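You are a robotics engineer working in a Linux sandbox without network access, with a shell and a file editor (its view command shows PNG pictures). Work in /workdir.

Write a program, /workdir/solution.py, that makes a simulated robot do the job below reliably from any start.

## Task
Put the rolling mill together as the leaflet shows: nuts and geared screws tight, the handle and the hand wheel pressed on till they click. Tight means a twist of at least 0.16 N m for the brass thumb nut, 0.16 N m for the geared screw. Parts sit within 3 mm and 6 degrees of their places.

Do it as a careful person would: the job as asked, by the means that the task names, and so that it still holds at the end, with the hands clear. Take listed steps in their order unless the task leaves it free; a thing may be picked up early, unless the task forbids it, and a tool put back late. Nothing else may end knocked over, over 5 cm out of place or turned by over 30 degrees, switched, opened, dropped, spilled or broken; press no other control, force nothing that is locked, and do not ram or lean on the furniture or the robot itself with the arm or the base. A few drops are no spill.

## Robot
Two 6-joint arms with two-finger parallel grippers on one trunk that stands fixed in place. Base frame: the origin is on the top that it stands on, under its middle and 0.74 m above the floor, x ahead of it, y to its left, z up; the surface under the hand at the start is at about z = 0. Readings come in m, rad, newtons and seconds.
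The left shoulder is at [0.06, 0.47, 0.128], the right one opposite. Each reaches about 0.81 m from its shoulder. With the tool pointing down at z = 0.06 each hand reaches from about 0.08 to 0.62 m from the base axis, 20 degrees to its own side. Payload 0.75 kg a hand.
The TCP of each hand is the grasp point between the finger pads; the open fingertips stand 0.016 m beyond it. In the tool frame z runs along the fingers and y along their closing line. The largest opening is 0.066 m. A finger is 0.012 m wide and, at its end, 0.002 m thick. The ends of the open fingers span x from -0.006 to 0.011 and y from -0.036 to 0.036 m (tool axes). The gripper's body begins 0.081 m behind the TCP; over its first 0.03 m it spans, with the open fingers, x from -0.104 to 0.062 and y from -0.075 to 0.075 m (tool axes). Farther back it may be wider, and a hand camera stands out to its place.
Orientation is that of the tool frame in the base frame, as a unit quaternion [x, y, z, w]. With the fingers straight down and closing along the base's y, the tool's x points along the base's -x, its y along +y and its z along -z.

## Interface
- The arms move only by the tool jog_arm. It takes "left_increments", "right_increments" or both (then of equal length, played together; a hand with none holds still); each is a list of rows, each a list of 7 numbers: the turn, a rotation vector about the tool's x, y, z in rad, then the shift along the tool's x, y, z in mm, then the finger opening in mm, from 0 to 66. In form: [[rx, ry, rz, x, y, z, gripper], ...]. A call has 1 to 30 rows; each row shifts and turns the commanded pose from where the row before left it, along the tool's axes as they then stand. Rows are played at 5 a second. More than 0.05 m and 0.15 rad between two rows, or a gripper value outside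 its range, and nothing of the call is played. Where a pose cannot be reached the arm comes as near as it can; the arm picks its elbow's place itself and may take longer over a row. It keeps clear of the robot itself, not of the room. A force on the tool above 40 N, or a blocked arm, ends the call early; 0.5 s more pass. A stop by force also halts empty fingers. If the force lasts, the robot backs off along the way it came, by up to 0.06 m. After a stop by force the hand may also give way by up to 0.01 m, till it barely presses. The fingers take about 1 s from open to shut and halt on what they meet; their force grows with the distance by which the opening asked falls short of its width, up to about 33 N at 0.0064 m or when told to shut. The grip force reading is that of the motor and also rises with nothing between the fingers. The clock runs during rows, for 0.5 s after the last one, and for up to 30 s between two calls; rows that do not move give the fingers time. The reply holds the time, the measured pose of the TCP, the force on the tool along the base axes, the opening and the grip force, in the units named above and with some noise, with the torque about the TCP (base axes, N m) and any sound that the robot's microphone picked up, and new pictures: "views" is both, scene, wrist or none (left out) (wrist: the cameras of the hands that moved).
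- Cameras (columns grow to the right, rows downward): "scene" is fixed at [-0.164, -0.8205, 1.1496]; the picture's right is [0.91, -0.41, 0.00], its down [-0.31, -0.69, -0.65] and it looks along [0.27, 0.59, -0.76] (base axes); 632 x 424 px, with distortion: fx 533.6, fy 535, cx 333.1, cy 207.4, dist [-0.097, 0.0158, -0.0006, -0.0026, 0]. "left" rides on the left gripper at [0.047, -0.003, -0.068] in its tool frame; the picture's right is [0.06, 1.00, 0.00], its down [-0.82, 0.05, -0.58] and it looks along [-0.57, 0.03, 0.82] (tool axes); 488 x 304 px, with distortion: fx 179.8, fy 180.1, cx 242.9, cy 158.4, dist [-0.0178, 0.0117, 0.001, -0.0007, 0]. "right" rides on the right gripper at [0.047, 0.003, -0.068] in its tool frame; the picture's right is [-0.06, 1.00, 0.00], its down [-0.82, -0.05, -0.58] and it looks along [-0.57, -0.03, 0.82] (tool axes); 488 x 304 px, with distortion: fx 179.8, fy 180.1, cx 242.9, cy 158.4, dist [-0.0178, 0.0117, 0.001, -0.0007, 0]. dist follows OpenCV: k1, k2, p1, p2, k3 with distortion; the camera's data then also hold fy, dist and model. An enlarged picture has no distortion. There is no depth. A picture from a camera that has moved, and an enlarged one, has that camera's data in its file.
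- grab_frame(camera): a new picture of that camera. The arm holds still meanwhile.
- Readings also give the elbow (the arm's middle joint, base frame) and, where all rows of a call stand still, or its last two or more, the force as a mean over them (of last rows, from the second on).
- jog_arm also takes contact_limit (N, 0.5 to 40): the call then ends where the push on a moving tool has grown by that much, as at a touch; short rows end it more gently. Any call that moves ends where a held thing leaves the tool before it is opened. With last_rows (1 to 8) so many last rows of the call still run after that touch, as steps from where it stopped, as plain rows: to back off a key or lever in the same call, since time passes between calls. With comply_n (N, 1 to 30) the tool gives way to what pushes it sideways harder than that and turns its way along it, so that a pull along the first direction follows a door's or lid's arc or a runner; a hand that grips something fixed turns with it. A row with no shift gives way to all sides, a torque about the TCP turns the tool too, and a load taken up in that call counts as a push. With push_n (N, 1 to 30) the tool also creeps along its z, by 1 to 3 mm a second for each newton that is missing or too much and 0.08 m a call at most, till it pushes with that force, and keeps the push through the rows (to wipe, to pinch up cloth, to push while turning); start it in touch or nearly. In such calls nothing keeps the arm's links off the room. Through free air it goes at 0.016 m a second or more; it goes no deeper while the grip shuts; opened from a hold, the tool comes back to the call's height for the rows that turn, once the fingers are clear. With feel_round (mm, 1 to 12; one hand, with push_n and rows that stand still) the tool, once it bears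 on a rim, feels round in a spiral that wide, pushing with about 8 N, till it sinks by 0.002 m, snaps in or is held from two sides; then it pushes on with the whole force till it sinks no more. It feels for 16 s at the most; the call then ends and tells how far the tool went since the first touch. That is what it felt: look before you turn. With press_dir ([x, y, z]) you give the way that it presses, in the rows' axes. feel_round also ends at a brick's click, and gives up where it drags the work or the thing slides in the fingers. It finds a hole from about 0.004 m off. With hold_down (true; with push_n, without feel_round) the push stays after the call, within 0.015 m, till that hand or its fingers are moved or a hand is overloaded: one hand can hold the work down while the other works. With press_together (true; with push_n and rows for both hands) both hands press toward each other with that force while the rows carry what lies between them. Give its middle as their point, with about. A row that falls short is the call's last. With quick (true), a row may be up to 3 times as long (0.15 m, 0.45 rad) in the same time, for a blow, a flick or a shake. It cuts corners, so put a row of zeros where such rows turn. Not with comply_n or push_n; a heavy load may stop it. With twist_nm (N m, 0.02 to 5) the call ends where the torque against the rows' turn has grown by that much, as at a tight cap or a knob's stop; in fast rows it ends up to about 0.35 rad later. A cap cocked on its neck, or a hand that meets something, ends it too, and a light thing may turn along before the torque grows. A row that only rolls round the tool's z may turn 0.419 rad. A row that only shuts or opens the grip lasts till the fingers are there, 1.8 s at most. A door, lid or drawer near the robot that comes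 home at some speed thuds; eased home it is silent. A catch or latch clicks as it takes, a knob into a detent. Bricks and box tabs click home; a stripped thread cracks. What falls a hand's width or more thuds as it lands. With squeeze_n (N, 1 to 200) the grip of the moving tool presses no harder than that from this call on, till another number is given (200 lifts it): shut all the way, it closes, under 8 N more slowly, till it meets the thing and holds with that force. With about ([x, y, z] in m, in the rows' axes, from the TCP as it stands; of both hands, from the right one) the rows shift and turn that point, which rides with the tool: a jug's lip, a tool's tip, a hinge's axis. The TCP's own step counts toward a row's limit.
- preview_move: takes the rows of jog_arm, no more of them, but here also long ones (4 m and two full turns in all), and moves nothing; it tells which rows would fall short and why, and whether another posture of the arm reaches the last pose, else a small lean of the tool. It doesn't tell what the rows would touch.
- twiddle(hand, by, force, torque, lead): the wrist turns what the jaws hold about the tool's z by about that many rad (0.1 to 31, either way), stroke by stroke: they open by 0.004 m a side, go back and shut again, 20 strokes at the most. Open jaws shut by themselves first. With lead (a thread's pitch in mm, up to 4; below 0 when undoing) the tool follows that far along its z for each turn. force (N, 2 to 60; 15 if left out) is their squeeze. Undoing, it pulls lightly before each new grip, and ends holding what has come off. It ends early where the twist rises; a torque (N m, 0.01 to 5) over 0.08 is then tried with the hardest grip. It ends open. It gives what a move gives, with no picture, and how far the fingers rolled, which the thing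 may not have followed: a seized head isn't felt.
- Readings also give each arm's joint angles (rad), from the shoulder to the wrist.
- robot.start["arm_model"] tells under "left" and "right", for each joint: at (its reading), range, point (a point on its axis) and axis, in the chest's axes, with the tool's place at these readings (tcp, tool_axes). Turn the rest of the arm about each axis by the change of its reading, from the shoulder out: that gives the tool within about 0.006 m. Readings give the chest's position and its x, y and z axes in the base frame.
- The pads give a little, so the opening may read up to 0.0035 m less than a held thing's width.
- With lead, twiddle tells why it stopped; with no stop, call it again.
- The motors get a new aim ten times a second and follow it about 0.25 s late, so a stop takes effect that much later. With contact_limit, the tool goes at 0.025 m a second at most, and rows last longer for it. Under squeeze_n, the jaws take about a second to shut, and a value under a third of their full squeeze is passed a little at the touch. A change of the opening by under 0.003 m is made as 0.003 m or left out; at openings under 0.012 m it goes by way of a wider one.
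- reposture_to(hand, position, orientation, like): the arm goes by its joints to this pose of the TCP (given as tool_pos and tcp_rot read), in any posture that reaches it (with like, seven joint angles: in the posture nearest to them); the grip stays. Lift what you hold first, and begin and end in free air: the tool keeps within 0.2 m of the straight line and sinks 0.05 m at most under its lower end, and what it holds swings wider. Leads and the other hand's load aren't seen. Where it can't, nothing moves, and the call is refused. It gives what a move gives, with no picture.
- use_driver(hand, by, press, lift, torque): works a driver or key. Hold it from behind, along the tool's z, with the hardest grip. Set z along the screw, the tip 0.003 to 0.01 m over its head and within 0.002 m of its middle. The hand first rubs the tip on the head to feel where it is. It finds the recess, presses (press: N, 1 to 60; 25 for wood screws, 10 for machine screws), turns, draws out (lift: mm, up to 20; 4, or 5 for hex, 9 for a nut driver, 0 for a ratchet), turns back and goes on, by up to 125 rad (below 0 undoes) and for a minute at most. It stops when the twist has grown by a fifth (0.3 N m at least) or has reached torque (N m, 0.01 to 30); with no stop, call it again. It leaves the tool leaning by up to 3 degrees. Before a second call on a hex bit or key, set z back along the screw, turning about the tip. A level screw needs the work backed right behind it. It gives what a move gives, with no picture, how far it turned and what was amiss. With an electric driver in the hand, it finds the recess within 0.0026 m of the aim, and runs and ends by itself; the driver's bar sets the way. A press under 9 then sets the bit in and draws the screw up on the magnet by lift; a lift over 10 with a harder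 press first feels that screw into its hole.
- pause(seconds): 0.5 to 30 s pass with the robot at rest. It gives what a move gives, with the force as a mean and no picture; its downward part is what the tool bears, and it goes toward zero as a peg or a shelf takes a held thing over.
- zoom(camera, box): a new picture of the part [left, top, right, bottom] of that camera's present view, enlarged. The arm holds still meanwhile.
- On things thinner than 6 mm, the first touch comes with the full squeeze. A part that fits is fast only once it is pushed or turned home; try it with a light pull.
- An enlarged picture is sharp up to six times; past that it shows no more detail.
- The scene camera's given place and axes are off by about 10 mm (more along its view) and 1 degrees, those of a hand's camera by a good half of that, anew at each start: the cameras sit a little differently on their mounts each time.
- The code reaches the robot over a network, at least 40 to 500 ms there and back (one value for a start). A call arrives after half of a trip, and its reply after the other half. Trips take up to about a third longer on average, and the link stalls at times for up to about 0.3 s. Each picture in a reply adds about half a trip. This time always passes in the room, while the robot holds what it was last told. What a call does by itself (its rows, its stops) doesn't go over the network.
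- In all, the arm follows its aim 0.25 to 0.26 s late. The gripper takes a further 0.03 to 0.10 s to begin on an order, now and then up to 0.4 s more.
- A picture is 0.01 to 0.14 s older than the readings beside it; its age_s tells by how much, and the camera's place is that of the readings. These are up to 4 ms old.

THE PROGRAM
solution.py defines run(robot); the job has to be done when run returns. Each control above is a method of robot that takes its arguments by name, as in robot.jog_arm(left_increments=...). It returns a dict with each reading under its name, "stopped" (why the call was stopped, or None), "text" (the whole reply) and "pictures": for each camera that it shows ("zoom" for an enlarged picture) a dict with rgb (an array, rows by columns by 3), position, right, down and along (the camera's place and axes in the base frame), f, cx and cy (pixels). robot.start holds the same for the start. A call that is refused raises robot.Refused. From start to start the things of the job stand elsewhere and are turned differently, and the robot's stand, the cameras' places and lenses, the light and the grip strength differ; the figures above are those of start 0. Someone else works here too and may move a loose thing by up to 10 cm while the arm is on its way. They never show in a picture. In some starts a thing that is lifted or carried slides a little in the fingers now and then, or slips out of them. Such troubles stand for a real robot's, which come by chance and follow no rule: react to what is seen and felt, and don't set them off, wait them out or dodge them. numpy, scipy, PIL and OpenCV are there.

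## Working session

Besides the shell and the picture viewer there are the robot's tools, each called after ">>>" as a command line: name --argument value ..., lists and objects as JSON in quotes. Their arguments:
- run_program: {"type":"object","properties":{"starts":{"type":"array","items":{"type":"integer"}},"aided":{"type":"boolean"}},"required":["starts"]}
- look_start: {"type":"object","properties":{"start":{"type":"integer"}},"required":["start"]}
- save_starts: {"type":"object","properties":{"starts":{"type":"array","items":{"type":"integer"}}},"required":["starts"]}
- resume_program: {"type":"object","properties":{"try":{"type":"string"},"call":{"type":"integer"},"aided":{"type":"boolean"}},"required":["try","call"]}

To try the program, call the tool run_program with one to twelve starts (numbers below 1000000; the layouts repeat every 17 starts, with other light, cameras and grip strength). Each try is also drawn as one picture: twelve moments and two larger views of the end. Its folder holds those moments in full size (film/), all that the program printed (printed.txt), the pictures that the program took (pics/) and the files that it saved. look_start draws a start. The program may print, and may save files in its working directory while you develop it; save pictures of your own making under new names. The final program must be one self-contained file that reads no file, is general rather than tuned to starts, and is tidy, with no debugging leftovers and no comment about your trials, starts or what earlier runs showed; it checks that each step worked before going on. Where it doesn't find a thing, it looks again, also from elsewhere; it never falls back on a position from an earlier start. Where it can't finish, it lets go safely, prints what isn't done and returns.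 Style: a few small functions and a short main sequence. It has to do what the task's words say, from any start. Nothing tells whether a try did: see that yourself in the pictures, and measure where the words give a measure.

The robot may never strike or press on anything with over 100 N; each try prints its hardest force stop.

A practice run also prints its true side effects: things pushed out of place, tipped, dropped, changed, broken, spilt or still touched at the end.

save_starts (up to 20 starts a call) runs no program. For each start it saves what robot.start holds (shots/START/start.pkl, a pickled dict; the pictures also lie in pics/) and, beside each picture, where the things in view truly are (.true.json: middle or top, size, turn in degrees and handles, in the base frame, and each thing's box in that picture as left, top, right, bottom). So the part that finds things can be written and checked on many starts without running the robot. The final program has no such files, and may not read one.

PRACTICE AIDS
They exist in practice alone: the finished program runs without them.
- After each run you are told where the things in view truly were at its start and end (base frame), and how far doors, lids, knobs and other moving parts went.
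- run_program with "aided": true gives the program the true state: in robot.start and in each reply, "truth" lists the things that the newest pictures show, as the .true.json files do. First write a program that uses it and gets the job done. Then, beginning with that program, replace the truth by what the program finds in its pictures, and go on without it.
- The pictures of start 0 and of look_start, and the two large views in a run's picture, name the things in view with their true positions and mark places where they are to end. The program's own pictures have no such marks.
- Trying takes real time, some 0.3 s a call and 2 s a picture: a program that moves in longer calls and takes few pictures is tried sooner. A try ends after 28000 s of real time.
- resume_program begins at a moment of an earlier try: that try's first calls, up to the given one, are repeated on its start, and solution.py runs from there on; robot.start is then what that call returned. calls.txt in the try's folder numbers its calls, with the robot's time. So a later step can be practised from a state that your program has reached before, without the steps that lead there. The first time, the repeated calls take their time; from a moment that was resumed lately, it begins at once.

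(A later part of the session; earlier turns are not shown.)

```bash
cd /workdir/dev; cat grasp.py world.py steps.py start.py
```

```text
# ---------------------------------------------------------------- ways to hold a part

# where the fingers pinch: the point, the closing line, the width there and how far the fingertips go past the point
PINCHES = {
    SHORT: [((0, 0, 12), X, 29.2, 3), ((11.5, 0, 11), Y, 44, 4)],
    TALL: [((0, 0, 24), X, 29.2, 3), ((11.5, 0, 17.5), Y, 44, 4)],
    BLACK: [((0, 0, 12.5), X, 29.2, 3), ((11.5, 0, 9), Y, 44, 4)],
    PLAIN: [((0, 0, -6), X, 32, 6)],
    GROOVED: [((0, 0, -8), X, 32, 6)],
    TABLE: [((0, 0, 60), X, 53.6, 3), ((0, 9, 60), X, 53.6, 3), ((0, 0, 35), Y, 16, 4), ((0, 0, 35), X, 16, 4)],
    GUARD: [((0, 0, 90), Y, 44, 4), ((0, 0, 55), Y, 44, 4)],
    BRIDGE: [((0, 0, 20), X, 16.1, 6), ((0, 0, 20), Y, 16.1, 6)],
    WASHER: [((0, 0, 1), X, 18, 2.5)],
    NUT: [((0, 0, 9.5), X, 21.6, 5)],
    SCREW: [((0, 0, 46.5), X, 46.6, 5.5)],
    GEAR: [((0, 0, 17), X, 17.2, 3.5), ((0, 0, 5.5), X, 46.6, 3)],
    HANDLE: [((0, 0, 5.5), X, 17, 4), ((0, 0, 19), Y, 17, 5), ((17, 0, 19), Z, 11.8, 3.5), ((-17, 0, 19), Z, 11.8, 3.5)],
    WHEEL: [((0, 0, 16), X, 57, 5)]}
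REGRASP, RISKS = 3.0, {SCREW: 15, WASHER: 40, TABLE: 1.5, PLAIN: 15, GROOVED: 15, HANDLE: 3}  # the cost of setting a part down


class Grasp:
    """`tool` is the tool's pose in the part's axes; `slant` is the angle between the fingers and the part's axis."""

    def __init__(self, kind, pinch, rank, degrees, sign):
        point, closing, self.width, bite = pinch
        start = -Z if closing[2] == 0 else Y
        way = spin(closing, degrees)[:3, :3] @ start
        self.kind, self.slant = kind, angle(way, -Z)
        self.tool = pose(point, np.c_[np.cross(sign * closing, way), sign * closing, way]) @ shift(-1.2 if kind in (NUT, SCREW) else -2.5, 0, bite - 16)
        self.cost = 0.3 * rank

    def possible(self):
        return hand_shape(round(self.width + 3)).gap(self.kind.shape, inv(self.tool), 2) > 0.3


@functools.lru_cache(None)
def grasps(kind):
    return [Grasp(kind, pinch, rank, degrees, sign) for rank, pinch in enumerate(PINCHES[kind])
            for degrees in np.arange(-180, 180, 7.5) for sign in ((1, -1) if kind.turn else (1,))]


@functools.lru_cache(None)
def symmetries(kind):
    turned = [spin(Z, degrees) for degrees in range(0, 360, kind.turn or 10)]
    middle = pose(kind.shape.ball[0] * Z)
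    return np.array(turned + [T @ middle @ spin(X, 180) @ inv(middle) for T in turned if kind.flips])


class Place:
    """A pose at which a part is taken or let go. It leaves along `way`, must be reached at all these `heights`
    along it, and may be let go between the two heights of `drop`."""

    def __init__(self, cell, thing, where, way=Z, heights=(0, 35), drop=(0, 0), slant=180):
        self.cell, self.thing, self.way, self.heights, self.drop = cell, thing, way, heights, drop
        self.pose, self.grasps, self.checked = where, grasps(thing.kind), {}
        self.tools = where @ symmetries(thing.kind) @ np.array([grasp.tool for grasp in self.grasps])[:, None]
        able = (self.tools[..., 2, 2] < 0.15) & np.array([grasp.slant <= slant for grasp in self.grasps])[:, None]
        able &= (self.tools[..., 2, :] @ HAND_CORNERS.T).min(-1) > 4
        self.costs = {arm: np.full(able.shape, np.inf) for arm in cell.arms}
        for arm in cell.arms:
            self.costs[arm][able] = np.max([arm.effort(pose(way * h) @ self.tools[able]) for h in heights], axis=0)

    def option(self, arm, g):
        """The cheapest free way to use a grasp here: (cost, tool pose, opening, height of letting go), or an endless cost."""
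        if (arm, g) not in self.checked:
            costs, best = self.costs[arm][g], (np.inf,)
            for s in np.argsort(costs)[:24]:
                if costs[s] < best[0] - 0.3 and self.grasps[g].possible:
                    best = min(best, self.free(self.tools[g, s], self.grasps[g], costs[s]), key=lambda each: each[0])
            self.checked[arm, g] = best
        return self.checked[arm, g]

    def free(self, tool, grasp, cost):
        room = lambda height, opening: self.cell.room(pose(self.way * height) @ tool, opening, skip=self.thing, most=8)
        for play in (16, 8):
            opening = min(grasp.width + play, OPEN)
            for height in np.unique(np.linspace(self.drop[0], self.drop[1], 4)) if room(self.drop[1], opening) > 1.5 else ():
                least = room(height, opening)
                if least > 1.5 and all(room(h, opening) > 2.5 for h in (height + 15, height + 30, self.heights[-1])):
                    return cost + (8 - least) / 6 + (height - self.drop[0]) / 8 + (16 - play) / 16, tool, opening, height
        return np.inf,

    def best_costs(self, arm):
        """For each grasp what it costs here, as far as that has been checked."""
        return np.array([self.checked.get((arm, g), (cost,))[0] for g, cost in enumerate(self.costs[arm].min(1))])


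class Carry:
    """One hand takes a part at one place and lets it go at another; `take` and `put` are options of these places."""

    def __init__(self, source, target, arm, g):
        self.arm, self.grasp, self.g, self.source, self.target = arm, source.grasps[g], g, source, target
        self.put = target.option(arm, g)
        self.take = source.option(arm, g) if self.put[0] < np.inf else self.put
        self.cost = self.take[0] + self.put[0] + self.grasp.cost


def bounds(source, target):
    """For each arm and grasp, what carrying a part between two places costs at least."""
    return np.array([source.best_costs(arm) + target.best_costs(arm) for arm in source.costs]) + [grasp.cost for grasp in source.grasps]


def direct(source, target, limit=np.inf):
    """The cheapest carry from one place to another that costs less than the limit, or None."""
    best, least = None, bounds(source, target)
    for n, g in zip(*np.unravel_index(np.argsort(least, axis=None), least.shape)):
        if least[n, g] >= limit - 0.3:
            break
        carry = Carry(source, target, source.cell.arms[n], g)
        if carry.cost < limit:
            best, limit = carry, carry.cost
    return best


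def free_spots(cell, thing):
    """Places on the bare table with room for a part: some that both arms reach well and some near the part."""
    grid = np.array([(x, y, 5.0) for x in range(110, 490, 15) for y in range(-330, 340, 15)])
    room = np.min([-other.kind.shape.depth(apply(inv(other.pose), grid)) for other in cell.things
                   if other is not thing and other.seat is None], axis=0) - min(np.ptp(thing.kind.shape.bounds, axis=0).max() / 2, 70)
    stretch = np.max([np.linalg.norm((grid - shoulder(side))[:, :2], axis=1) for side in (1, -1)], axis=0)
    spots = []
    for cost in [stretch] * 4 + [np.linalg.norm(grid - thing.middle, axis=1)] * 2:
        k = np.argmin(cost - 2 * np.minimum(room, 50) + 1e4 * (room < 12))
        spots += [grid[k, :2]] * bool(room[k] >= 12)
        room = np.where(np.linalg.norm(grid - grid[k], axis=1) < 40, 0, room)
    return spots


def plan(cell, thing, target):
    """The first carry on the cheapest way to the target: straight there, or by way of the table."""
    source, kind = Place(cell, thing, thing.pose), thing.kind
    best = direct(source, target)
    limit = (best.cost if best else 60.0) - REGRASP
    if limit > 1:
        stops = [Place(cell, thing, shift(*spot) @ spin(Z, heading) @ rest) for spot in free_spots(cell, thing)
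                 for rest in kind.rests for heading in kind.headings(rest, 30)]
        risk = {stop: RISKS.get(kind, 0) if stop.pose[2, 2] > 0.999 else 2 for stop in stops}
        for _ in range(10):
            least = {stop: bounds(source, stop).min() + bounds(stop, target).min() + risk[stop] for stop in stops}
            stop = min(stops, key=least.get, default=None)
            if stop is None or least[stop] > limit - 0.5:
                break
            stops.remove(stop)
            there = direct(source, stop, limit)
            onward = there and direct(stop, target, limit - there.cost - risk[stop])
            if onward:
                best, limit = there, there.cost + onward.cost + risk[stop]
    return best


# ---------------------------------------------------------------- the work place

class Cell:
    """The arms and what is known of the things. `mill` is the frame together with the parts that are seated in it."""

    def __init__(self, robot):
        self.arms = [Arm(robot, 'left'), Arm(robot, 'right')]
        self.calibration = Calibration(self.arms)
        self.things, self.boards, self.frame, self.mill = [Thing(ROBOT, np.eye(4))], [], None, FRAME

    def place_mill(self, where):
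        self.frame.pose = where
        for thing in self.things:
            if thing.seat is not None:
                thing.pose = where @ thing.seat

    def rebuild_mill(self):
        shape = Shape(2.0).add(FRAME.shape, np.eye(4))
        for thing in self.things:
            if thing.seat is not None:
                shape.add(thing.kind.rough, thing.seat)
        self.mill = Kind('mill', shape, None, 360)

    def loose(self):
        """The things that are neither part of the mill nor in a hand."""
        return [thing for thing in self.things if thing.seat is None and thing.grip is None and thing is not self.frame]

    def missing(self):
        """The kinds of the parts whose places are not known."""
        return [kind for kind in PARTS for _ in range(kind.count - sum(thing.kind is kind for thing in self.things))]

    def near(self, point, skip=None, reach=60.0):
        """The things that may hide something at this point."""
        return [thing for thing in self.things if thing is not skip and thing.grip is None and thing.kind is not ROBOT and
                np.linalg.norm(thing.middle - point) < thing.kind.shape.ball[1] + reach]

    def room(self, tool, opening, skip=None, most=25.0, load=None):
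        """How far the hand and its load stay from the table, from all things and from where the robot lets no finger go."""
        fingers = apply(tool, [(0, a * (opening / 2 + 10), -40) for a in (-1, 1)])
        for x, y, radius, top in ((0, 0, 88, 130), (60, 470, 141, 170), (60, -470, 141, 170)):
            most = min(most, np.maximum(np.hypot(*(fingers[:, :2] - (x, y)).T) - radius, fingers[:, 2] - top).min())
        for shape, T in [(hand_shape(round(opening)), tool)] + ([(load.kind.shape, tool @ load.grip)] if load else []):
            low, back = (shape.skin @ T[2, :3]).min() + T[2, 3], inv(T)
            most = min(most, low)
            for thing in self.things:
                if thing is not skip and thing.grip is None and thing.middle[2] + thing.kind.shape.ball[1] + most > low:
                    most = shape.gap(thing.kind.shape, back @ thing.pose, most)
        return most

    def route(self, arm, goal, level):
        """A way to the goal at this height, and by how much it comes too near to anything."""
        stations = [arm.tool] + [arm.eased(shift(z=level - T[2, 3]) @ T) for T in (arm.tool, goal) if T[2, 3] < level - 10] + [goal]
        path = np.vstack([arm.sweep(a, b) for a, b in zip(stations, stations[1:])])
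        tools = np.vstack([[arm.tool], forward(path + arm.errors[:6], arm.side)[0]])
        rooms = np.array([self.room(T, arm.width if arm.held else arm.opening, load=arm.held) for T in tools])
        needs = [rooms[k] - 2 + 0.25 * np.linalg.norm(tools[:, :3, 3] - tools[k, :3, 3], axis=1) for k in (0, -1)]
        return path, (np.minimum(np.minimum(*needs), 22) - rooms).max()

    def travel(self, arm, goal):
        """Go to a pose in free air, over whatever stands between, with the other arm out of the way."""
        for other in self.arms:
            if other is not arm and not other.parked:
                self.park(other)
        self.fly(arm, goal)

    def fly(self, arm, goal):
        far, best = np.linalg.norm(goal[:2, 3] - arm.tool[:2, 3]) > 60, (None, np.inf)
        for level in (130 * far, 180, 220, 260, 300, 350):
            best = min(best, self.route(arm, goal, level), key=lambda each: each[1])
            if best[1] <= 0:
                break
        arm.parked = False
        return arm.follow(best[0], rest=1)

    def park(self, arm):
        self.fly(arm, look_poses(arm, (260, 400 * arm.side, 0), 365, headings=(0,), slopes=(0, -10, 10))[0])
        arm.parked = True

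    def view_from_best(self, arm, thing, distance=165):
        """Go to a pose nearby from which much of a thing shows."""
        poses = look_poses(arm, thing.middle, distance + thing.kind.shape.ball[1] - 25, range(-180, 180, 20))
        costs = 0.1 * np.abs((arm.joints(poses) - arm.q) * [4, 4, 3, 1, 1, 0.6]).sum(1) + 0.03 * arm.effort(poses)
        best, others = (-np.inf, None), self.near(thing.middle, thing)
        for k in np.argsort(costs)[:30]:
            back = inv(poses[k] @ arm.mount)
            if 1 - costs[k] > best[0] and self.room(poses[k], arm.opening) > 15:
                hiding = [arm.fingers()] + [(other.kind.shape, back @ other.pose) for other in others]
                shown = [len(View.any().edges(thing.kind.rough, back @ thing.pose, each, 100)[0]) for each in (hiding, ())]
                best = max(best, (shown[0] / max(shown[1], 1) - costs[k], poses[k]), key=lambda each: each[0])
        if best[1] is not None:
            self.travel(arm, best[1])

    def picture(self, arm, things, margin=8.0):
        """An enlarged picture of these things, with a margin in mm."""
        points = np.vstack([apply(inv(arm.mount) @ thing.grip if thing is arm.held else inv(arm.camera) @ thing.pose, thing.kind.shape.skin)
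                            for thing in things])
        return arm.zoom_on(points, 3 + 180 * margin / points[:, 2].mean())

    def hand(self, arm):
        """What the hand hides from its camera."""
        return [arm.fingers()] + ([(arm.held.kind.shape, inv(arm.mount) @ arm.held.grip)] if arm.held else [])

    def see_mill(self, arm, view):
        """Measure where the mill stands as this arm sees it from here; whether it was found."""
        seen, covariance = self.calibration.expect(arm, True)
        got, info, self.frame.share = track(view, self.mill, seen, covariance + spread((1.5, 1.5, 1), (0.3, 0.3, 0.6)), self.hand(arm), 10)
        if self.frame.share > 0.4:
            if not arm.held:
                self.calibration.learn(arm, got, info, True)
            self.place_mill(arm.camera @ got)
        return self.frame.share > 0.4

    def see_load(self, arm, view):
        """Measure how the part sits in the fingers; whether it is there."""
        thing, tool = arm.held, inv(arm.mount)
        covariance = carry(spread((2.5, 0.5, 2.5), (2, 6, 2)), inv(thing.grip) @ shift(2.5, 0, 12))
        seen, _, thing.share = track(view, thing.kind, tool @ thing.grip, covariance, [arm.fingers()], 7)
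        if thing.share > 0.4:
            thing.grip = arm.mount @ seen
        return thing.share > 0.4

    def see_part(self, arm, thing, view, mm=3.0, degrees=3.0):
        """Measure a part that should be within a few `mm` of where it is known to be; whether it is there."""
        others = self.hand(arm) + view.blockers(self.near(thing.middle, thing))[1:]
        seen, _, thing.share = track(view, thing.kind, inv(arm.camera) @ thing.pose, lying(thing.kind, thing.pose, mm, degrees), others, 3 * mm)
        if thing.share > 0.42:
            thing.pose = arm.camera @ seen
        return thing.share > 0.42


# ---------------------------------------------------------------- the leaflet

class Step:
    """A part and its seat in the frame's axes. It comes in along `way`, meets its first narrow place `entry` mm
    before the seat, and may be let go `drop` mm before it."""

    def __init__(self, kind, seat, entry, drop=(0, 0), way=Z):
        self.kind, self.seat, self.entry, self.drop, self.way = kind, seat, entry, drop, way
        self.thing = None

    def place(self, cell, thing):
        frame = cell.frame.pose
        return Place(cell, thing, frame @ self.seat, frame[:3, :3] @ self.way, (0, self.entry + 8), self.drop, 1 if self.kind is NUT else 180)


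ENDS, LYING = (-1, 1), spin(Y, 90)
STEPS = [*[Step(SHORT, shift(48 * a, 0, 34), 84, drop=(14, 23)) for a in ENDS],
         Step(PLAIN, shift(z=56.5) @ LYING, 17),
         *[Step(TALL, shift(48 * a, 0, 56), 62, drop=(0, 6)) for a in ENDS],
         Step(GROOVED, shift(z=90.3) @ LYING, 17),
         *[Step(BLACK, shift(48 * a, 0, 91), 27, drop=(8, 12)) for a in ENDS],
         Step(TABLE, shift(0, -42.2, 14), 14),
         Step(GUARD, shift(-75, 0, 14), 13),
         Step(BRIDGE, shift(z=118), 28),
         *[Step(WASHER, shift(48 * a, 26 * a, 128), 18, drop=(3, 9)) for a in ENDS],
         *[Step(NUT, shift(48 * a, 26 * a, 130), 16, drop=(10, 10)) for a in ENDS],
         *[Step(SCREW, shift(48 * a, 0, 109), 19, drop=(14, 14)) for a in ENDS],
         Step(GEAR, shift(z=150), 10),
         Step(HANDLE, shift(z=169), 11, drop=(3, 9)),
         Step(WHEEL, shift(70, 0, 56.5) @ LYING, 18.5, way=X)]


# ---------------------------------------------------------------- getting to know the place

WIDE = [108, 0, 380, 169]


def look_at(cell, arm, point, distance, headings=(0,), slopes=(0, 5, 10, -10, 15, 20, 25, 30, 35, 40)):
    """A wide picture of the table round a point, from the first of these directions that is free; or None."""
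    for T in look_poses(arm, point, distance, headings, slopes):
        if cell.room(T, OPEN) > 15:
            arm.opening = OPEN
            cell.travel(arm, T)
            return arm.zoom(WIDE)
    return None


def blue_spot(view):
    """The point of the table at which the picture's largest blue patch lies, or None."""
    colour = np.log(cv2.GaussianBlur(view.rgb.astype(np.float32), (0, 0), 1.5) + 8)
    blue = colour[..., 2] - colour[..., 0]
    mask = cv2.morphologyEx((blue > np.median(blue) + 0.45).astype(np.uint8), cv2.MORPH_CLOSE, np.ones((5, 5)))
    count, _, stats, middles = cv2.connectedComponentsWithStats(mask)
    if count < 2:
        return None
    ray = view.camera[:3, :3] @ np.r_[(middles[1 + stats[1:, 4].argmax()] - view.centre) / view.f, 1]
    return view.camera[:3, 3] + ray * (30 - view.camera[2, 3]) / ray[2]


def find_frame(cell):
    """Look for the blue frame between the arms; gives the arm that found it."""
    for point, arm in itertools.product(((300, 20, 50), (300, 150, 50), (300, -110, 50), (180, 20, 50)), cell.arms):
        view = look_at(cell, arm, point, 340, (0, -30 * arm.side, -60 * arm.side), (10, 20, 30, 40))
        spot = view and blue_spot(view)
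        if spot is not None:
            poses = [inv(view.camera) @ shift(*spot[:2]) @ spin(Z, heading) for heading in range(0, 360, 4)]
            fits = [view.fit(FRAME.shape, seen, spread(10, 3), [arm.fingers()])
                    for _, seen in match(view, FRAME.shape, poses, 30, [arm.fingers()], scale=2)[:10]]
            seen, info, share = max(fits, key=lambda fit: fit[2], default=(None, None, 0))
            say('find', spot.round(), share)
            if share > 0.45:
                cell.calibration.begin(view.camera @ seen)
                cell.calibration.learn(arm, seen, info, True)
                return arm
    raise Mishap('the frame is not to be found')


def frame_look(cell, arm):
    """Learn from a picture of the bare frame; gives how much better its keys show as believed than turned round."""
    seen, covariance = cell.calibration.expect(arm, True)
    view, others = arm.zoom_on(apply(seen, FRAME.shape.skin), 12), [arm.fingers()]
    roll = min(12, 3 * np.degrees(np.sqrt(covariance[5, 5])))
    poses = [spin(unit(apply(seen, FRAME.shape.ball[0])), turn) @ seen for turn in np.linspace(-roll, roll, 1 + 2 * int(roll / 1.5))]
    got, info, share = max((view.fit(FRAME.shape, start, covariance, others, (12, 8, 4, 2.5), seen)
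                            for _, start in match(view, FRAME.shape, poses, view.f * 0.16, others)[:3]),
                           key=lambda fit: fit[2], default=(None, None, 0))
    if share < 0.4:
        say('frame look failed', share)
        return 0.0
    cell.calibration.learn(arm, got, info, True)
    keys = [view.fit(keys_shape(), T, spread(0.3, 0.1), others + [(FRAME.shape, T)], (2.5,))[2] for T in (got, got @ spin(Z, 180))]
    say(arm.name, 'frame', round(share, 2), dif(got, seen), np.round(keys, 2))
    return keys[0] - keys[1]


def calibrate_joints(cell, arm):
    """Look at the frame from postures that differ as much as they can."""
    done, vote = [arm.q], 0.0
    for _ in range(5):
        poses = [T for T in look_poses(arm, apply(cell.calibration.frame, (0, 0, 60)), 270, slopes=(10, 25, 40), row=85)
                 if abs(arm.joints(T)[5]) < 2.2 and cell.room(T, OPEN) > 10]
        unlike = np.min([np.linalg.norm((arm.joints(np.array(poses)) - q) * [2, 1, 1, 1, 1.5, 0.6], axis=1) for q in done], axis=0)
        cell.travel(arm, poses[unlike.argmax()])
        done.append(arm.q)
        vote += frame_look(cell, arm)
    if vote < 0:
        cell.calibration.state[26] += np.pi


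def overview(cell, turn=0):
    """Pictures from above of all the table that the arms reach; each turn takes them from other places."""
    dx, dy, heading = ((0, 0, 0), (45, 55, 25), (-30, -50, -25))[turn % 3]
    views = [look_at(cell, arm, (x + dx, y + dy, 0), 365, (heading * arm.side, 0, -30 * arm.side))
             for arm, columns in zip(cell.arms, ((150, 400), (-120, -370))) for y, way in zip(columns, (-1, 1))
             for x in (140, 320, 500)[::way]]
    return [view for view in views if view]


def start_up(cell):
    """Calibrate both arms and find all things."""
    unseen = Thing(UNSEEN, np.eye(4))
    cell.things.append(unseen)
    for arm in cell.arms:
        cell.park(arm)
        calibrate_camera(cell.calibration, arm)
    first = find_frame(cell)
    for arm in sorted(cell.arms, key=lambda each: each is not first):
        calibrate_joints(cell, arm)
    cell.frame = Thing(FRAME, cell.calibration.frame)
    views = overview(cell)
    fixtures = find_fixtures(views, cell.frame)
    cell.things.remove(unseen)
    cell.things, cell.boards = cell.things + [cell.frame] + fixtures, fixtures[:2]
    cell.things += find_parts(views, cell.missing(), cell.things, cell.boards)
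    say('world', [(t.kind.name, t.middle.round().tolist(), round(t.share, 2)) for t in cell.things], 'missing', [k.name for k in cell.missing()])


def search(cell, kind, point):
    """Look for a part of this kind: near the point where one was lost, then all over the table."""
    for turn in range(4):
        if point is not None and turn < 2:
            arm = cell.arms[int(point[1] < 0)]
            views = [look_at(cell, arm, (*point[:2], 0), 290, np.array([0, -30, 30, -60, 60]) + heading * arm.side, slopes)
                     for heading, slopes in (((0, (0, 10, 20, 30, 40)), (-70, (20, 30, 40))), ((60, (15, 25, 35)), (-120, (15, 25, 35))))[turn]]
        else:
            views = overview(cell, turn + 2)
        found = find_parts([view for view in views if view], [each for each in cell.missing() if each is kind or turn > 1], cell.things, cell.boards)
        say('search', turn, [(t.kind.name, t.middle.round().tolist(), round(t.share, 2), round(angle(t.pose[:3, 2], Z))) for t in found])
        cell.things += found
        if any(thing.kind is kind for thing in found):
            return
```

```bash
cd /workdir/dev; cat plan.py harness.py x1.py mk.sh lib.py o.sh sv.py
```

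```text
# ---------------------------------------------------------------- taking and putting

def identify(cell, arm, thing):
    """Make sure from close by what a part is and how it lies; whether it is as it was believed to be."""
    view, old = cell.picture(arm, [thing], 22), Thing(thing.kind, thing.pose)
    kinds = (SHORT, TALL) if thing.kind in (SHORT, TALL) else (thing.kind,)
    found = recognise(view, kinds, thing, cell.near(thing.middle, thing), cell.boards)
    say('  identify', thing.kind.name, found and (found.kind.name, round(found.share, 2), found.middle - thing.middle, round(angle(found.pose[:3, 2], Z))))
    if not found or found.share < 0.45:
        raise Mishap(f'the {thing.kind.name} is not there')
    thing.kind, thing.sure = found.kind, True
    thing.pose = unspun(found.kind, nearest(found.pose @ symmetries(found.kind), old.pose), old.pose)
    return thing.kind is old.kind and angle_between(thing.pose, old.pose) < 6 and np.linalg.norm(thing.middle - old.middle) < 8


def pick(cell, carry):
    """Take the part and lift it; whether it is in the hand."""
    arm, thing = carry.arm, carry.source.thing
    hold, arm.opening, arm.hold = carry.grasp.tool, carry.take[2], carry.grasp.width
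    thing.pose = carry.take[1] @ inv(hold)
    cell.travel(arm, arm.eased(thing.pose @ hold @ shift(z=-65)))
    if not (thing.sure or identify(cell, arm, thing)):
        return False
    arm.go(arm.eased(thing.pose @ hold @ shift(z=-25)), within=3)
    if not cell.see_part(arm, thing, cell.picture(arm, [thing], 10)):
        thing.sure = False
        raise Mishap(f'the {thing.kind.name} is not where it was')
    arm.go(thing.pose @ hold, within=1.3, tries=3, pace=10)
    say('  at part', round(thing.share, 2), dif(thing.pose @ hold, arm.tool), arm.force)
    if arm.off(thing.pose @ hold) > 4:
        raise Mishap(f'the hand does not get to the {thing.kind.name}')
    grip, thing.sure = inv(arm.tool) @ thing.pose, False
    arm.grip(0.0, rest=2)
    say('  gripped', round(arm.width, 2), 'of', carry.grasp.width, 'force', arm.reply[arm.name + '_finger_force'])
    if abs(arm.width - carry.grasp.width + 0.5) > 3:
        raise Mishap(f'the fingers missed the {thing.kind.name}')
    thing.grip, arm.held = shift(y=-apply(grip @ hold, (2.5, 0, 13))[1]) @ grip, thing
    arm.hold = arm.width
    arm.go(shift(z=40) @ arm.tool, tries=1, pace=15)
    before = thing.grip
    seen = cell.see_load(arm, cell.picture(arm, [thing]))
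    say('  in hand', seen, round(thing.share, 2), round(arm.width, 2), dif(before, thing.grip))
    return True


def let_go(arm, opening):
    thing, arm.held = arm.held, None
    thing.pose, thing.grip = arm.tool @ thing.grip, None
    arm.grip(opening, rest=2)


def set_down(cell, carry):
    """Stand the part on the table, to take it anew."""
    arm, thing = carry.arm, carry.arm.held
    where = carry.put[1] @ inv(carry.grasp.tool)
    cell.travel(arm, arm.eased(shift(z=45) @ where @ inv(thing.grip)))
    cell.see_load(arm, cell.picture(arm, [thing]))
    arm.go(shift(z=8) @ where @ inv(thing.grip), pace=15)
    arm.go(shift(z=-4) @ where @ inv(thing.grip), tries=1, pace=4)
    say('  set down', dif(where, arm.tool @ thing.grip), arm.force)
    let_go(arm, carry.put[2])
    thing.pose = where
    arm.go(arm.eased(arm.tool @ shift(z=-55)), tries=1, pace=20)


class Fitting:
    """A held part on its way into its seat."""

    def __init__(self, cell, carry, step):
        self.cell, self.arm, self.thing, self.step = cell, carry.arm, carry.arm.held, step
        self.seat = step.seat @ inv(carry.target.pose) @ carry.put[1] @ inv(carry.grasp.tool)

    @property
    def way(self):
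        return self.cell.frame.pose[:3, :3] @ self.step.way

    def aim(self, height):
        return pose(self.way * height) @ self.cell.frame.pose @ self.seat @ inv(self.thing.grip)

    @property
    def offset(self):
        """From the seat to the part, in the frame's axes."""
        return (inv(self.cell.frame.pose) @ self.arm.tool @ self.thing.grip)[:3, 3] - self.seat[:3, 3]

    @property
    def height(self):
        return self.offset @ self.step.way

    @property
    def aside(self):
        return np.linalg.norm(np.cross(self.offset, self.step.way))

    def approach(self):
        over = 160 - apply(self.seat, self.thing.kind.shape.skin)[:, 2].min() if self.step.way is Z else 0
        self.cell.travel(self.arm, self.arm.eased(self.aim(max(over, self.step.entry + 25))))

    def look(self):
        cell, arm = self.cell, self.arm
        f0, g0 = cell.frame.pose, self.thing.grip
        ok = cell.see_mill(arm, cell.picture(arm, [cell.frame], 0)), cell.see_load(arm, cell.picture(arm, [self.thing]))
        say('  look', ok, 'mill', round(cell.frame.share, 2), dif(f0, cell.frame.pose), 'load', round(self.thing.share, 2), dif(g0, self.thing.grip), self.offset)

    def line_up(self):
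        """Hold the part just before its first narrow place, as exactly as the camera and the joints allow."""
        self.arm.go(self.aim(self.step.entry + 11), within=3, pace=15)
        self.look()
        for _ in range(3):
            self.arm.go(self.aim(min(self.height - 2, self.step.entry + 3) if self.aside < 2.5 else self.height), tries=1, pace=3)
            say('  near', self.offset, angle_between(self.aim(0), self.arm.tool).round(2))
            if self.aside < 2 and self.height < self.step.entry + 5.5:
                break
        for _ in range(2):
            if self.aside > 0.35:
                self.arm.trim(self.thing.grip[:3, 3], self.aim(0), self.way)
                say('  trim', self.offset, angle_between(self.aim(0), self.arm.tool).round(2))

    def advance(self, height, **options):
        """Move along the way to this height, with the hand turned as it is."""
        return self.arm.go(pose(self.aim(height)[:3, 3] - self.aim(0)[:3, 3] - self.cell.frame.pose[:3, :3] @ self.offset) @ self.arm.tool, tries=1, **options)

    def push(self, force, rows=2, **options):
        self.arm.jog([np.zeros(6)] * rows, push_n=force, press_dir=[float(v) for v in -self.way @ self.arm.tool[:3, :3]], **options)

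    def enter(self, height):
        """Get the part past its first narrow place; whether that worked."""
        self.advance(self.step.entry - 7, pace=3)
        say('  down', self.offset, 'entry', self.step.entry, self.arm.force)
        if self.height > self.step.entry - 3.5:
            self.push(6, feel_round=3)
            say('  felt', self.offset, self.arm.force)
        return self.height < self.step.entry - 3.5

    def lower(self, height):
        for _ in range(2):
            if self.height > height + 1.5:
                self.arm.go(self.aim(height - 1.5), tries=1, pace=7, contact_limit=18)
                say('  lower', self.offset, 'to', height, self.arm.force)
        return self.height < height + (3 if height == 0 else 7)


def insert(cell, carry, step):
    fitting, arm = Fitting(cell, carry, step), carry.arm
    fitting.approach()
    for _ in range(4):
        fitting.line_up()
        if step.kind in (NUT, SCREW, HANDLE, WHEEL):
            return SPECIAL(cell, fitting, carry)
        if fitting.enter(carry.put[3]) and fitting.lower(carry.put[3]):
            break
        fitting.advance(step.entry + 8, pace=8)
    else:
        raise Mishap(f'the {step.kind.name} does not go in')
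    let_go(arm, carry.put[2])
    fitting.thing.pose = cell.frame.pose @ fitting.seat
    arm.go(arm.eased(pose(fitting.way * (step.entry + 8 - carry.put[3])) @ arm.tool), tries=1, pace=15)
    return fitting.seat


def confirm(cell, arm, thing, seat):
    """Look whether a part sits in its seat; if so, it is part of the mill from now on."""
    cell.view_from_best(arm, thing)
    cell.see_mill(arm, cell.picture(arm, [cell.frame], 0))
    thing.pose = cell.frame.pose @ seat
    seen = cell.see_part(arm, thing, cell.picture(arm, [thing], 12), 2)
    say('  confirm', seen, round(thing.share, 2), (inv(cell.frame.pose) @ thing.pose)[:3, 3] - seat[:3, 3], angle_between(cell.frame.pose @ seat, thing.pose).round(1))
    thing.seat = seat
    cell.rebuild_mill()
    return seen


def recover(cell, arm, thing):
    """After a mishap with a part: get the hand free. Gives the point near which the part is to be looked for."""
    if arm.held and arm.width > arm.hold - 4:
        raise RuntimeError('still held')
    if arm.held:
        thing.pose, arm.held = arm.tool @ thing.grip, None
    arm.grip(min(arm.hold + 16, OPEN))
    arm.go(arm.eased(shift(z=60) @ arm.tool), tries=1)
    if thing in cell.things:
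        cell.things.remove(thing)
    return thing.middle


def install(cell, step):
    lost = None
    for _ in range(8):
        if lost is not None or not any(thing.kind is step.kind for thing in cell.loose()):
            search(cell, step.kind, lost)
        things, lost = [thing for thing in cell.loose() if thing.kind is step.kind], None
        if not things:
            say('none known'); return False
        thing = min(things, key=lambda each: (not each.sure, np.linalg.norm(each.middle - apply(cell.frame.pose, step.seat[:3, 3]))))
        target = step.place(cell, thing)
        carry = plan(cell, thing, target)
        if not carry:
            say('no plan'); return False
        say('PLAN', thing.kind.name, thing.middle.round(), carry.arm.name, round(carry.cost, 1), 'w', carry.grasp.width, 'tilt', round(angle(carry.take[1][:3, 2], -Z)), round(angle(carry.put[1][:3, 2], -Z)), 'drop', carry.put[3], 'direct' if carry.target is target else carry.target.pose[:3, 3])
        try:
            if not pick(cell, carry):
                continue
            if carry.target is not target:
                set_down(cell, carry)
            elif confirm(cell, carry.arm, thing, insert(cell, carry, step)):
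                step.thing = thing
                return True
            else:
                return False
        except Mishap as mishap:
            say('MISHAP', mishap, carry.arm.tool[:3, 3].round())
            lost = recover(cell, carry.arm, thing)
    return False


import pickle, time, os, re, glob
np.set_printoptions(precision=2, suppress=True, linewidth=200)
OUT = open('out.txt', 'w', buffering=1)
CALLS, SIM, VIEWS = [0], [0.0], [0]
def say(*a): print(f'[{CALLS[0]} {SIM[0]:.0f}s v{VIEWS[0]}]', *a, file=OUT)
def dif(A, B):
    s = step_of(inv(A) @ B); return np.r_[s[:3], np.degrees(s[3:])].round(1)
START = int((re.findall(r'start(\d+)', os.getcwd()) or [os.environ.get('START', 0)])[0])
JOGS = open('jogs.pkl', 'wb')
class Proxy:
    def __init__(s, robot): s.robot, s.start, s.Refused = robot, robot.start, robot.Refused
    def __getattr__(s, name):
        def call(**k):
            r = getattr(s.robot, name)(**k); CALLS[0] += 1
            SIM[0] = r.get('time', SIM[0])
            if name != 'zoom': pickle.dump((CALLS[0], name, k, {a: b for a, b in r.items() if a not in ('pictures', 'truth')}), JOGS); JOGS.flush()
            if r.get('stopped') or name not in ('jog_arm', 'zoom') or 'push_n' in k or 'sound' in r:
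                say('   >', name, ' '.join(l for l in r['text'].split('\n') if not re.match(r'(time|left_|right_|chest|(left|right) joints allow)', l))[:420])
            return r
        return call
os.makedirs('views', exist_ok=True)
LAST = []
def flush_view():
    for v, n in LAST:
        im = (255 * (v.rgb / 255) ** 0.7).astype(np.uint8); im = cv2.resize(im, None, fx=1.5, fy=1.5, interpolation=cv2.INTER_CUBIC)
        for k, (name, shape, seen, share, others) in enumerate(v.drawn):
            P, _ = v.edges(shape, seen, others, 500)
            for u in v.project(apply(seen, P)): cv2.circle(im, tuple(int(round(((a + .5) * 1.5 - .5) * 16)) for a in u), 13, (0, 255, 0), -1, cv2.LINE_AA, 4)
            cv2.putText(im, f'{n} {name} {share:.2f}', (4, 16 + 16 * k), 0, .5, (255, 0, 255), 1, cv2.LINE_AA)
        if not v.drawn: cv2.putText(im, f'{n}', (4, 16), 0, .5, (255, 0, 255), 1, cv2.LINE_AA)
        cv2.imwrite(f'views/{n:03d}.jpg', im[..., ::-1])
        pickle.dump(dict(png=cv2.imencode('.png', v.rgb)[1], f=v.f, cx=v.centre[0], cy=v.centre[1], q=v.q, errors=v.errors, side=v.arm.side, width=v.width,
                         drawn=[(d[0], d[2], d[3]) for d in v.drawn], world=v.world), open(f'views/{n:03d}.pkl', 'wb'))
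    LAST.clear()
CELL = []
def world_of(cell): return [(t.kind.name, t.pose, t.seat, t.grip) for t in cell.things]
_zoom = Arm.zoom
def _logzoom(self, box):
    flush_view(); v = _zoom(self, box); VIEWS[0] += 1
    v.drawn, v.errors, v.world = [], self.errors.copy(), world_of(CELL[0]) if CELL else None
    LAST.append((v, VIEWS[0])); return v
Arm.zoom = _logzoom
_track = track
def track(view, kind, seen, covariance, others, reach):
    r = _track(view, kind, seen, covariance, others, reach)
    view.drawn.append((kind.name, kind.look, r[0], r[2], others)); return r
_recognise = recognise
def recognise(view, kinds, middle, hiding, *a, **k):
    t = _recognise(view, kinds, middle, hiding, *a, **k); view.drawn.clear()
    if t: view.drawn.append(('? ' + t.kind.name, t.kind.look, inv(view.camera) @ t.pose, t.share, view.blockers(hiding)))
    return t
KK = {k.name: k for k in PARTS + (FRAME, LEAFLET, ROLLER_BOARD, PARTS_BOARD, ROBOT, UNSEEN)}
def checkpoint(cell, name):
    pickle.dump(dict(calls=CALLS[0], state=cell.calibration.state, cov=cell.calibration.covariance, world=world_of(cell),
                     arms=[(a.slack, a.opening, a.parked, a.held and cell.things.index(a.held)) for a in cell.arms],
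                     steps=[s.thing and cell.things.index(s.thing) for s in STEPS]), open(f'cp_{name}.pkl', 'wb'))
    say('checkpoint', name)
def restore(robot, path=None, fresh=False):
    path = path and sorted(glob.glob(f'/workdir/runs/{path[0]}_start{START}/cp_{path[1]}.pkl'))[-1]
    cell = Cell(Proxy(robot)); CELL.append(cell); cal = cell.calibration
    if path:
        c = pickle.load(open(path, 'rb')); CALLS[0] = 0 if fresh else c['calls']; cell.things = []
        for name, T, seat, grip in c['world']:
            cell.things.append(Thing(KK[name], T)); cell.things[-1].seat, cell.things[-1].grip = seat, grip
        for a, (slack, opening, parked, held) in zip(cell.arms, c['arms']): a.slack, a.opening, a.parked, a.held = slack, opening, parked, held and cell.things[held]
        for a in cell.arms:
            a.hold = a.width
            if fresh: a.slack, a.parked, a.opening = np.zeros(6), False, OPEN
        for s, i in zip(STEPS, c['steps']): s.thing = i and cell.things[i]
    else:
        start_up(cell); checkpoint(cell, 'start'); return cell
    cal.state, cal.covariance = c['state'], c['cov']
    for a in cell.arms: a.errors = cal.state[cal.block(a)]
    cell.frame = [t for t in cell.things if t.kind is FRAME][0]; cell.boards = [t for t in cell.things if t.kind in (ROLLER_BOARD, PARTS_BOARD)]
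    cell.rebuild_mill()
    return cell


def work(cell, which):
    try:
        for k in which:
            t = time.process_time()
            if not install(cell, STEPS[k]): say('FAILED', k); break
            checkpoint(cell, k); say('cpu', round(time.process_time() - t, 1))
    except Exception as e:
        import traceback; say(traceback.format_exc()[-900:])
        say('MISHAP', e); checkpoint(cell, 'mishap'); cell.arms[0].zoom([0, 0, 488, 304]); cell.arms[1].zoom([0, 0, 488, 304])
    finally:
        flush_view()


def where(cell, arm, thing, seat, guess):
    thing.pose = cell.frame.pose @ pose(guess) @ seat
    ok = cell.see_part(arm, thing, cell.picture(arm, [thing], 14), 3, 3)
    off = (inv(cell.frame.pose) @ thing.pose)[:3, 3] - seat[:3, 3]
    say('  where', ok, round(thing.share, 2), off, 'tilt', angle(thing.pose[:3, 2], (cell.frame.pose @ seat)[:3, 2]).round(1))
    return off
def twiddle(cell, arm, thing, seat, lead, by):
    for k in range(9):
        z = arm.tool[2, 3]
        r = arm.note(arm.robot.twiddle(hand=arm.name, by=by, torque=0.2, lead=lead))
        arm.opening = arm.width
        say('  twiddled dz', round(arm.tool[2, 3] - z, 2), 'w', round(arm.width, 1), arm.force, 'q5', arm.q[5].round(2), r[arm.name + '_wrist_torque'])
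        off = where(cell, arm, thing, seat, (inv(cell.frame.pose) @ thing.pose)[:3, 3] * Z - seat[:3, 3] * Z + Z * (arm.tool[2, 3] - z))
        if r['stopped'] or 'twist' in r['text'] and 'no stop' not in r['text'] and k > 3: break
def SPECIAL(cell, fitting, carry):
    arm, thing, step = fitting.arm, fitting.thing, fitting.step
    checkpoint(cell, 'special')
    fitting.advance(step.entry - 5, pace=3); say('  down', fitting.offset, arm.force)
    if fitting.height > step.entry - 2.5:
        fitting.push(6, feel_round=2); say('  felt', fitting.offset, arm.force)
    fitting.look()
    if step.kind is WHEEL:
        for f in (10, 20, 30):
            fitting.push(f, rows=10); say('  pushed', f, fitting.offset, arm.force); fitting.look()
            if 'click' in arm.reply['text']: break
    if step.kind is NUT or step.kind is SCREW and carry.grasp.slant < 1:
        thing.pose, thing.grip, arm.held = arm.tool @ thing.grip, None, None
        twiddle(cell, arm, thing, fitting.seat, 1.5, 6.3)
        arm.grip(arm.width + 8)
        arm.go(shift(z=30) @ arm.tool)
    else:
        h = fitting.height
        let_go(arm, carry.put[2])
        arm.go(arm.eased(arm.tool @ shift(z=-35)), tries=1, pace=10)
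        where(cell, arm, thing, fitting.seat, step.way * h)
        if step.kind in (SCREW, HANDLE):
            arm.go(arm.eased(shift(z=50) @ arm.tool), tries=1)
            P = np.array([thing.pose @ spin(Z, a) @ shift(z=46.5 + 10 if step.kind is SCREW else 25.5 + 16) @ shift(0 if step.kind is SCREW else 4) @ DOWN for a in range(0, 360, 10)])
            arm = min(cell.arms, key=lambda a: a.effort(P).min()); T = P[arm.effort(P).argmin()]; hold = inv(thing.pose) @ T
            arm.opening = 60 if step.kind is SCREW else 0
            cell.travel(arm, arm.eased(shift(z=35) @ T)); cell.see_mill(arm, cell.picture(arm, [cell.frame], 0))
            where(cell, arm, thing, fitting.seat, step.way * h)
            if step.kind is SCREW:
                arm.go(thing.pose @ hold, within=1, tries=3, pace=8); say('  regrip', dif(thing.pose @ hold, arm.tool))
                twiddle(cell, arm, thing, fitting.seat, 1.5, 12.6); arm.grip(60)
            else:
                arm.go(shift(z=3) @ thing.pose @ hold, pace=8)
                for f in (10, 20, 30):
                    z = arm.tool[2, 3]; arm.jog([np.zeros(6)] * 10, push_n=f); say('  pushed', f, round(arm.tool[2, 3] - z, 1), arm.force)
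                    if 'click' in arm.reply['text']: break
                arm.opening = 40
            arm.go(arm.eased(shift(z=35) @ arm.tool))
    return fitting.seat
def run(robot):
    work(restore(robot, ('017', 'start'), True), {0: [8, 9, 10, 11, 12, 13, 14], 7: [8, 10, 15, 16, 17], 4: [0, 1, 2, 3, 4, 19], 9: [9, 10, 17, 18, 11]}[START])
#!/bin/bash
# mk.sh experiment.py -> solution.py with the harness
cd /workdir/dev; cat head.py geom.py kinem.py shape.py view.py parts.py kinds.py arm.py calib.py survey.py sight.py grasp.py world.py steps.py start.py plan.py harness.py "$@" > ../solution.py
import pickle, sys, json, time, os
sys.path.insert(0,'/workdir/dev')
exec(open('/workdir/dev/devlib.py').read())
for _f in ('kinem','parts','kinds','arm','calib','survey','sight','grasp','world','steps','start','plan'):
    if os.path.exists(f'/workdir/dev/{_f}.py'): exec(compile(open(f'/workdir/dev/{_f}.py').read(),_f+'.py','exec'))
class FakeRobot:
    def __init__(s,n=0): s.start=pickle.load(open(f'/workdir/shots/{n}/start.pkl','rb'))
import glob
def rundir(n): return sorted(glob.glob(f'/workdir/runs/01[01]_start{n}'))[-1]
def load(n,tags=None,d=None):
    d=d or rundir(n); L=pickle.load(open(d+'/log.pkl','rb')); st=pickle.load(open(d+'/extra.pkl','rb'))['state']
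    out=[]
    for e in L:
        if tags and e['tag'] not in tags: continue
        er=st[:12] if e['side']==1 else st[12:24]
        a=Arm.__new__(Arm); a.side=e['side']; a.errors=er; a.q=e['q']; a.width=e['width']
        v=View(e['pic'],a); v.side=e['side']; v.tag=e['tag']; v.fingers=v.blockers([])[0]; out.append(v)
    return out,shift(*st[24:26])@spin(Z,np.degrees(st[26]))
def ortho(v,x,y,z,k=2,T=np.eye(4),grid=20):
    gx,gy=np.meshgrid(np.arange(x[0],x[1],1/k),np.arange(y[0],y[1],1/k),indexing='ij')
    u=v.project(apply(inv(v.camera)@T,np.dstack([gx,gy,np.full_like(gx,z)]))).astype(np.float32)
    im=cv2.remap(v.rgb,u[...,0],u[...,1],cv2.INTER_CUBIC)
    if grid:
        for a in range(int(np.ceil(x[0]/grid))*grid,int(x[1]),grid):
            cv2.putText(im,str(a),(0,int((a-x[0])*k)+4),0,.35,(255,0,255),1)
            for b in range(int(np.ceil(y[0]/grid))*grid,int(y[1]),grid): cv2.circle(im,(int((b-y[0])*k),int((a-x[0])*k)),1,(255,0,255),-1)
        for b in range(int(np.ceil(y[0]/grid))*grid,int(y[1]),grid): cv2.putText(im,str(b),(int((b-y[0])*k)-12,9),0,.33,(255,0,255),1)
    return im
def truth(n):
    seen={}
    for f in glob.glob(f'/workdir/shots/{n}/pics/*.true.json'):
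        for t in json.load(open(f))['things']: seen[t['name'],tuple(t['centre'])]=t
    return list(seen.values())
KK={k.name:k for k in PARTS+(FRAME,LEAFLET,ROLLER_BOARD,PARTS_BOARD,ROBOT)}
def loadview(run,n):
    d=glob.glob(f'/workdir/runs/*{run.replace("_","_start")}')[0]; e=pickle.load(open(f'{d}/views/{n:03d}.pkl','rb'))
    a=Arm.__new__(Arm); a.side=e['side']; a.errors=e['errors']; a.q=e['q']; a.width=e['width']; a.held=None
    v=View(dict(rgb=cv2.imdecode(e['png'],1),f=e['f'],cx=e['cx'],cy=e['cy']),a); v.drawn=e['drawn']; v.things=[]
    for name,T,seat,grip in e['world'] or []:
        v.things.append(Thing(KK[name],T)); v.things[-1].seat,v.things[-1].grip=seat,grip
    return v
def cell_from(path,n=0):
    c=pickle.load(open(path,'rb')); cell=Cell(FakeRobot(n)); cell.things=[]; cal=cell.calibration
    for name,T,seat,grip in c['world']:
        cell.things.append(Thing(KK[name],T)); cell.things[-1].seat,cell.things[-1].grip=seat,grip
    cal.state,cal.covariance=c['state'],c['cov']
    for a in cell.arms: a.errors=cal.state[cal.block(a)]
    cell.frame=[t for t in cell.things if t.kind is FRAME][0]; cell.boards=[t for t in cell.things if t.kind in (ROLLER_BOARD,PARTS_BOARD)]
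    cell.rebuild_mill(); return cell
def say(*a): print(*a)
def dif(A, B):
    s = step_of(inv(A) @ B); return np.r_[s[:3], np.degrees(s[3:])].round(1)
#!/bin/bash
# o.sh run_start 'from pattern' [lines] [width]
sed -n "/$2/,\$p" /workdir/runs/*${1/_/_start}/out.txt | sed -E 's/np.float64//g; s/ +/ /g; s/\[ /[/g' | cut -c1-${4:-260} | head -${3:-60}
"""sv.py RUNDIR cols scale n n n-m ... -> pics/m.png"""
import sys,cv2,glob
sys.path.insert(0,'/workdir/dev'); from showlog import sheet
ims=[];d=None
for a in sys.argv[3:]:
    if '_' in a: d=glob.glob(f'/workdir/runs/*{a.replace("_","_start")}')[0]; continue
    r=[int(x) for x in a.split('-')]
    ims+=[im[...,::-1] for n in range(r[0],r[-1]+1) if (im:=cv2.imread(f'{d}/views/{n:03d}.jpg')) is not None]
sheet(ims,'/workdir/pics/m.png',int(sys.argv[1]),float(sys.argv[2]))
```

```bash
cd /workdir/dev; cat meas2.py devlib.py showlog.py; python3 sv.py 2 1.0 018_9 16 27 018_7 24 25
```

```text
"""Parametric fit of a scene with calibrated cameras."""
from lib import *
from scipy.optimize import least_squares
import measure as M
A=np.array
def outline_fixed(s,eye,mask=None):
    P,T=[s.points],[s.tangents]; ok=[np.ones(len(s.points),bool)]
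    for line,w,radius in s.barrels:
        out=eye-line[0]-w*((eye-line[0])@w); c0=radius/max(np.linalg.norm(out),1e-6); c=min(c0,.95)
        for side in (-1,1):
            P.append(line+radius*(c*unit(out)+side*np.sqrt(1-c*c)*np.cross(w,unit(out)))); T.append(np.tile(w,(len(line),1))); ok.append(np.full(len(line),c0<.9))
    return np.vstack(P),np.vstack(T),np.concatenate(ok)
def fit2(fn,d,fixed,views,seens,pitch=1.5,reaches=(8,5,3,2,2),name='m',k=1.2,cols=3,sig=3.0,loose=1.0,show=6):
    d=dict(d); keys=[a for a in d if a not in fixed]; d0=dict(d); S0=list(seens); nv=len(views)
    x=np.r_[[d[a] for a in keys],np.zeros(6*nv)]; sc=A([1,1,1,.003,.003,.003]); nk=len(keys)
    for reach in reaches:
        sh,rec=M.build(fn,d,pitch); obs=[]
        seens=[S0[i]@nudge(x[nk+6*i:nk+6*i+6]*sc) for i in range(nv)]
        for v,S in zip(views,seens):
            eye=inv(S)[:3,3]; P,T,ok=outline_fixed(sh,eye)
            m=ok&v.shows(apply(S,P))&~sh.hides(P,eye)&(np.abs((unit(P-eye)*T).sum(1))<.985)
            if hasattr(v,'fingers'): m&=~v.fingers[0].hides(apply(inv(v.fingers[1])@S,P),inv(v.fingers[1])[:3,3])
            px,n=v.trace(P[m],T[m],S); pl,st=v.crossings(px,n,int(reach)+1)
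            votes=st/(1+(pl/(reach*.6))**2)**2; pk=np.arange(len(px)),votes.argmax(1)
            obs.append((m,px+n*pl[pk][:,None],n,np.sqrt(st[pk]),eye))
        def pts(dd):
            s2=M.build(fn,dd,pitch,rec)[0]; return [outline_fixed(s2,o[4])[0][o[0]] for o in obs]
        P0=pts(d); dP=[[(a-b)/.01 for a,b in zip(pts({**d,kk:d[kk]+.01}),P0)] for kk in keys]; x0=x[:nk].copy()
        for it in range(6):
            H=np.zeros((len(x),len(x))); g=np.zeros(len(x)); allr=[]
            for i,(v,o) in enumerate(zip(views,obs)):
                D=A([q[i] for q in dP]); P=P0[i]+np.tensordot(x[:nk]-x0,D,1); S=S0[i]@nudge(x[nk+6*i:nk+6*i+6]*sc)
                c=apply(S,P); r=((v.project(c)-o[1])*o[2]).sum(1)
                sl=np.c_[o[2],-(o[2]*c[:,:2]).sum(1)/c[:,2]]*v.f/c[:,2:]@S[:3,:3]
                J=np.zeros((len(r),len(x))); J[:,:nk]=(D*sl).sum(2).T; J[:,nk+6*i:nk+6*i+6]=np.c_[sl,np.cross(P,sl)]*sc
                w=o[3]**2/(1+(r/max(.6,reach*.25))**2)*.3; H+=J.T*w@J; g+=J.T*w@r; allr.append(r)
            pr=np.r_[np.full(nk,1/sig**2),np.full(6*nv,1/loose**2)]
            x=x-np.linalg.solve(H+np.diag(pr),g+pr*(x-np.r_[[d0[a] for a in keys],np.zeros(6*nv)]))
        d.update(zip(keys,x))
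    seens=[S0[i]@nudge(x[nk+6*i:nk+6*i+6]*sc) for i in range(nv)]
    sd=np.sqrt(np.diag(np.linalg.inv(H+np.diag(pr))))
    print(name,' '.join(f'{a}={d[a]:.1f}'+('?' if sd[j]>.6 else '') for j,a in enumerate(keys)),'med',np.median(np.abs(np.concatenate(allr))).round(2))
    sh=M.build(fn,d,pitch*2)[0]
    sheet([draw(v,[(sh,S)],k) for v,S in list(zip(views,seens))[:show]],f'/workdir/pics/{name}.png',cols,1)
    return d,seens
import pickle, sys, json, time
sys.path.insert(0,'/workdir/dev')
for _f in ('head','geom','shape','view'):
    exec(open(f'/workdir/dev/{_f}.py').read())
from showlog import sheet
np.set_printoptions(precision=2,suppress=True,linewidth=200)
def campose(p): 
    R=np.array([p['right'],p['down'],p['along']]).T
    return pose(np.array(p['position'])*1000,Rotation.from_matrix(R).as_matrix())
def draw(v,items,k=2,g=0.7,others=()):
    im=cv2.resize((255*(v.rgb/255)**g).astype(np.uint8),None,fx=k,fy=k,interpolation=cv2.INTER_CUBIC)
    for j,(sh,seen) in enumerate(items):
        P,T=v.edges(sh,seen,[o for i,o in enumerate(items) if i!=j]+list(others),most=1500)
        if len(P)==0: continue
        for u in v.project(apply(seen,P)):
            cv2.circle(im,tuple(int(round(((a+.5)*k-.5)*16)) for a in u),int(16*0.9),(0,255,0),-1,cv2.LINE_AA,4)
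    return im
def search(v,sh,seen,deg=8,roll=6,others=(),scales=(1,)):
    P,T=v.edges(sh,seen,others,most=200)
    if len(P)<10: return 0,seen
    mid=apply(seen,P.mean(0)); ext=np.ptp(v.project(apply(seen,P)),axis=0).max()
    scale=max(1,int(ext/60)); best=(0,seen)
    for s in scales:
      for r in np.arange(-roll,roll+.1,2):
        S=pose(mid*(s-1))@spin(unit(mid),r)@seen
        c=v.slide(P,T,S,v.f*np.radians(deg),scale)
        if c[0]>best[0]: best=c
    return best
import pickle,sys,numpy as np,cv2
def sheet(ims,out,cols=3,scale=1.25,labels=None):
    ims=[cv2.resize(i,None,fx=scale,fy=scale,interpolation=cv2.INTER_CUBIC) for i in ims]
    w=max(i.shape[1] for i in ims);h=max(i.shape[0] for i in ims)
    W=np.zeros((((len(ims)+cols-1)//cols)*h,cols*w,3),np.uint8)
    for k,i in enumerate(ims):
        i=np.ascontiguousarray(i)
        if labels: cv2.putText(i,str(labels[k]),(4,16),0,0.55,(255,0,255),1,cv2.LINE_AA)
        W[(k//cols)*h:(k//cols)*h+i.shape[0],(k%cols)*w:(k%cols)*w+i.shape[1]]=i
    cv2.imwrite(out,W[:,:,::-1])
if __name__=='__main__':
    L=pickle.load(open(sys.argv[1],'rb'))
    tags=sys.argv[2].split(',')
    sel=[(i,e) for i,e in enumerate(L) if e['tag'] in tags or str(i) in tags]
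    g=float(sys.argv[5]) if len(sys.argv)>5 else 1
    sheet([(255*(e['pic']['rgb']/255)**g).astype(np.uint8) for i,e in sel],'/workdir/pics/m.png',int(sys.argv[3]),float(sys.argv[4]),[f"{i} {e['tag']}" for i,e in sel])
```

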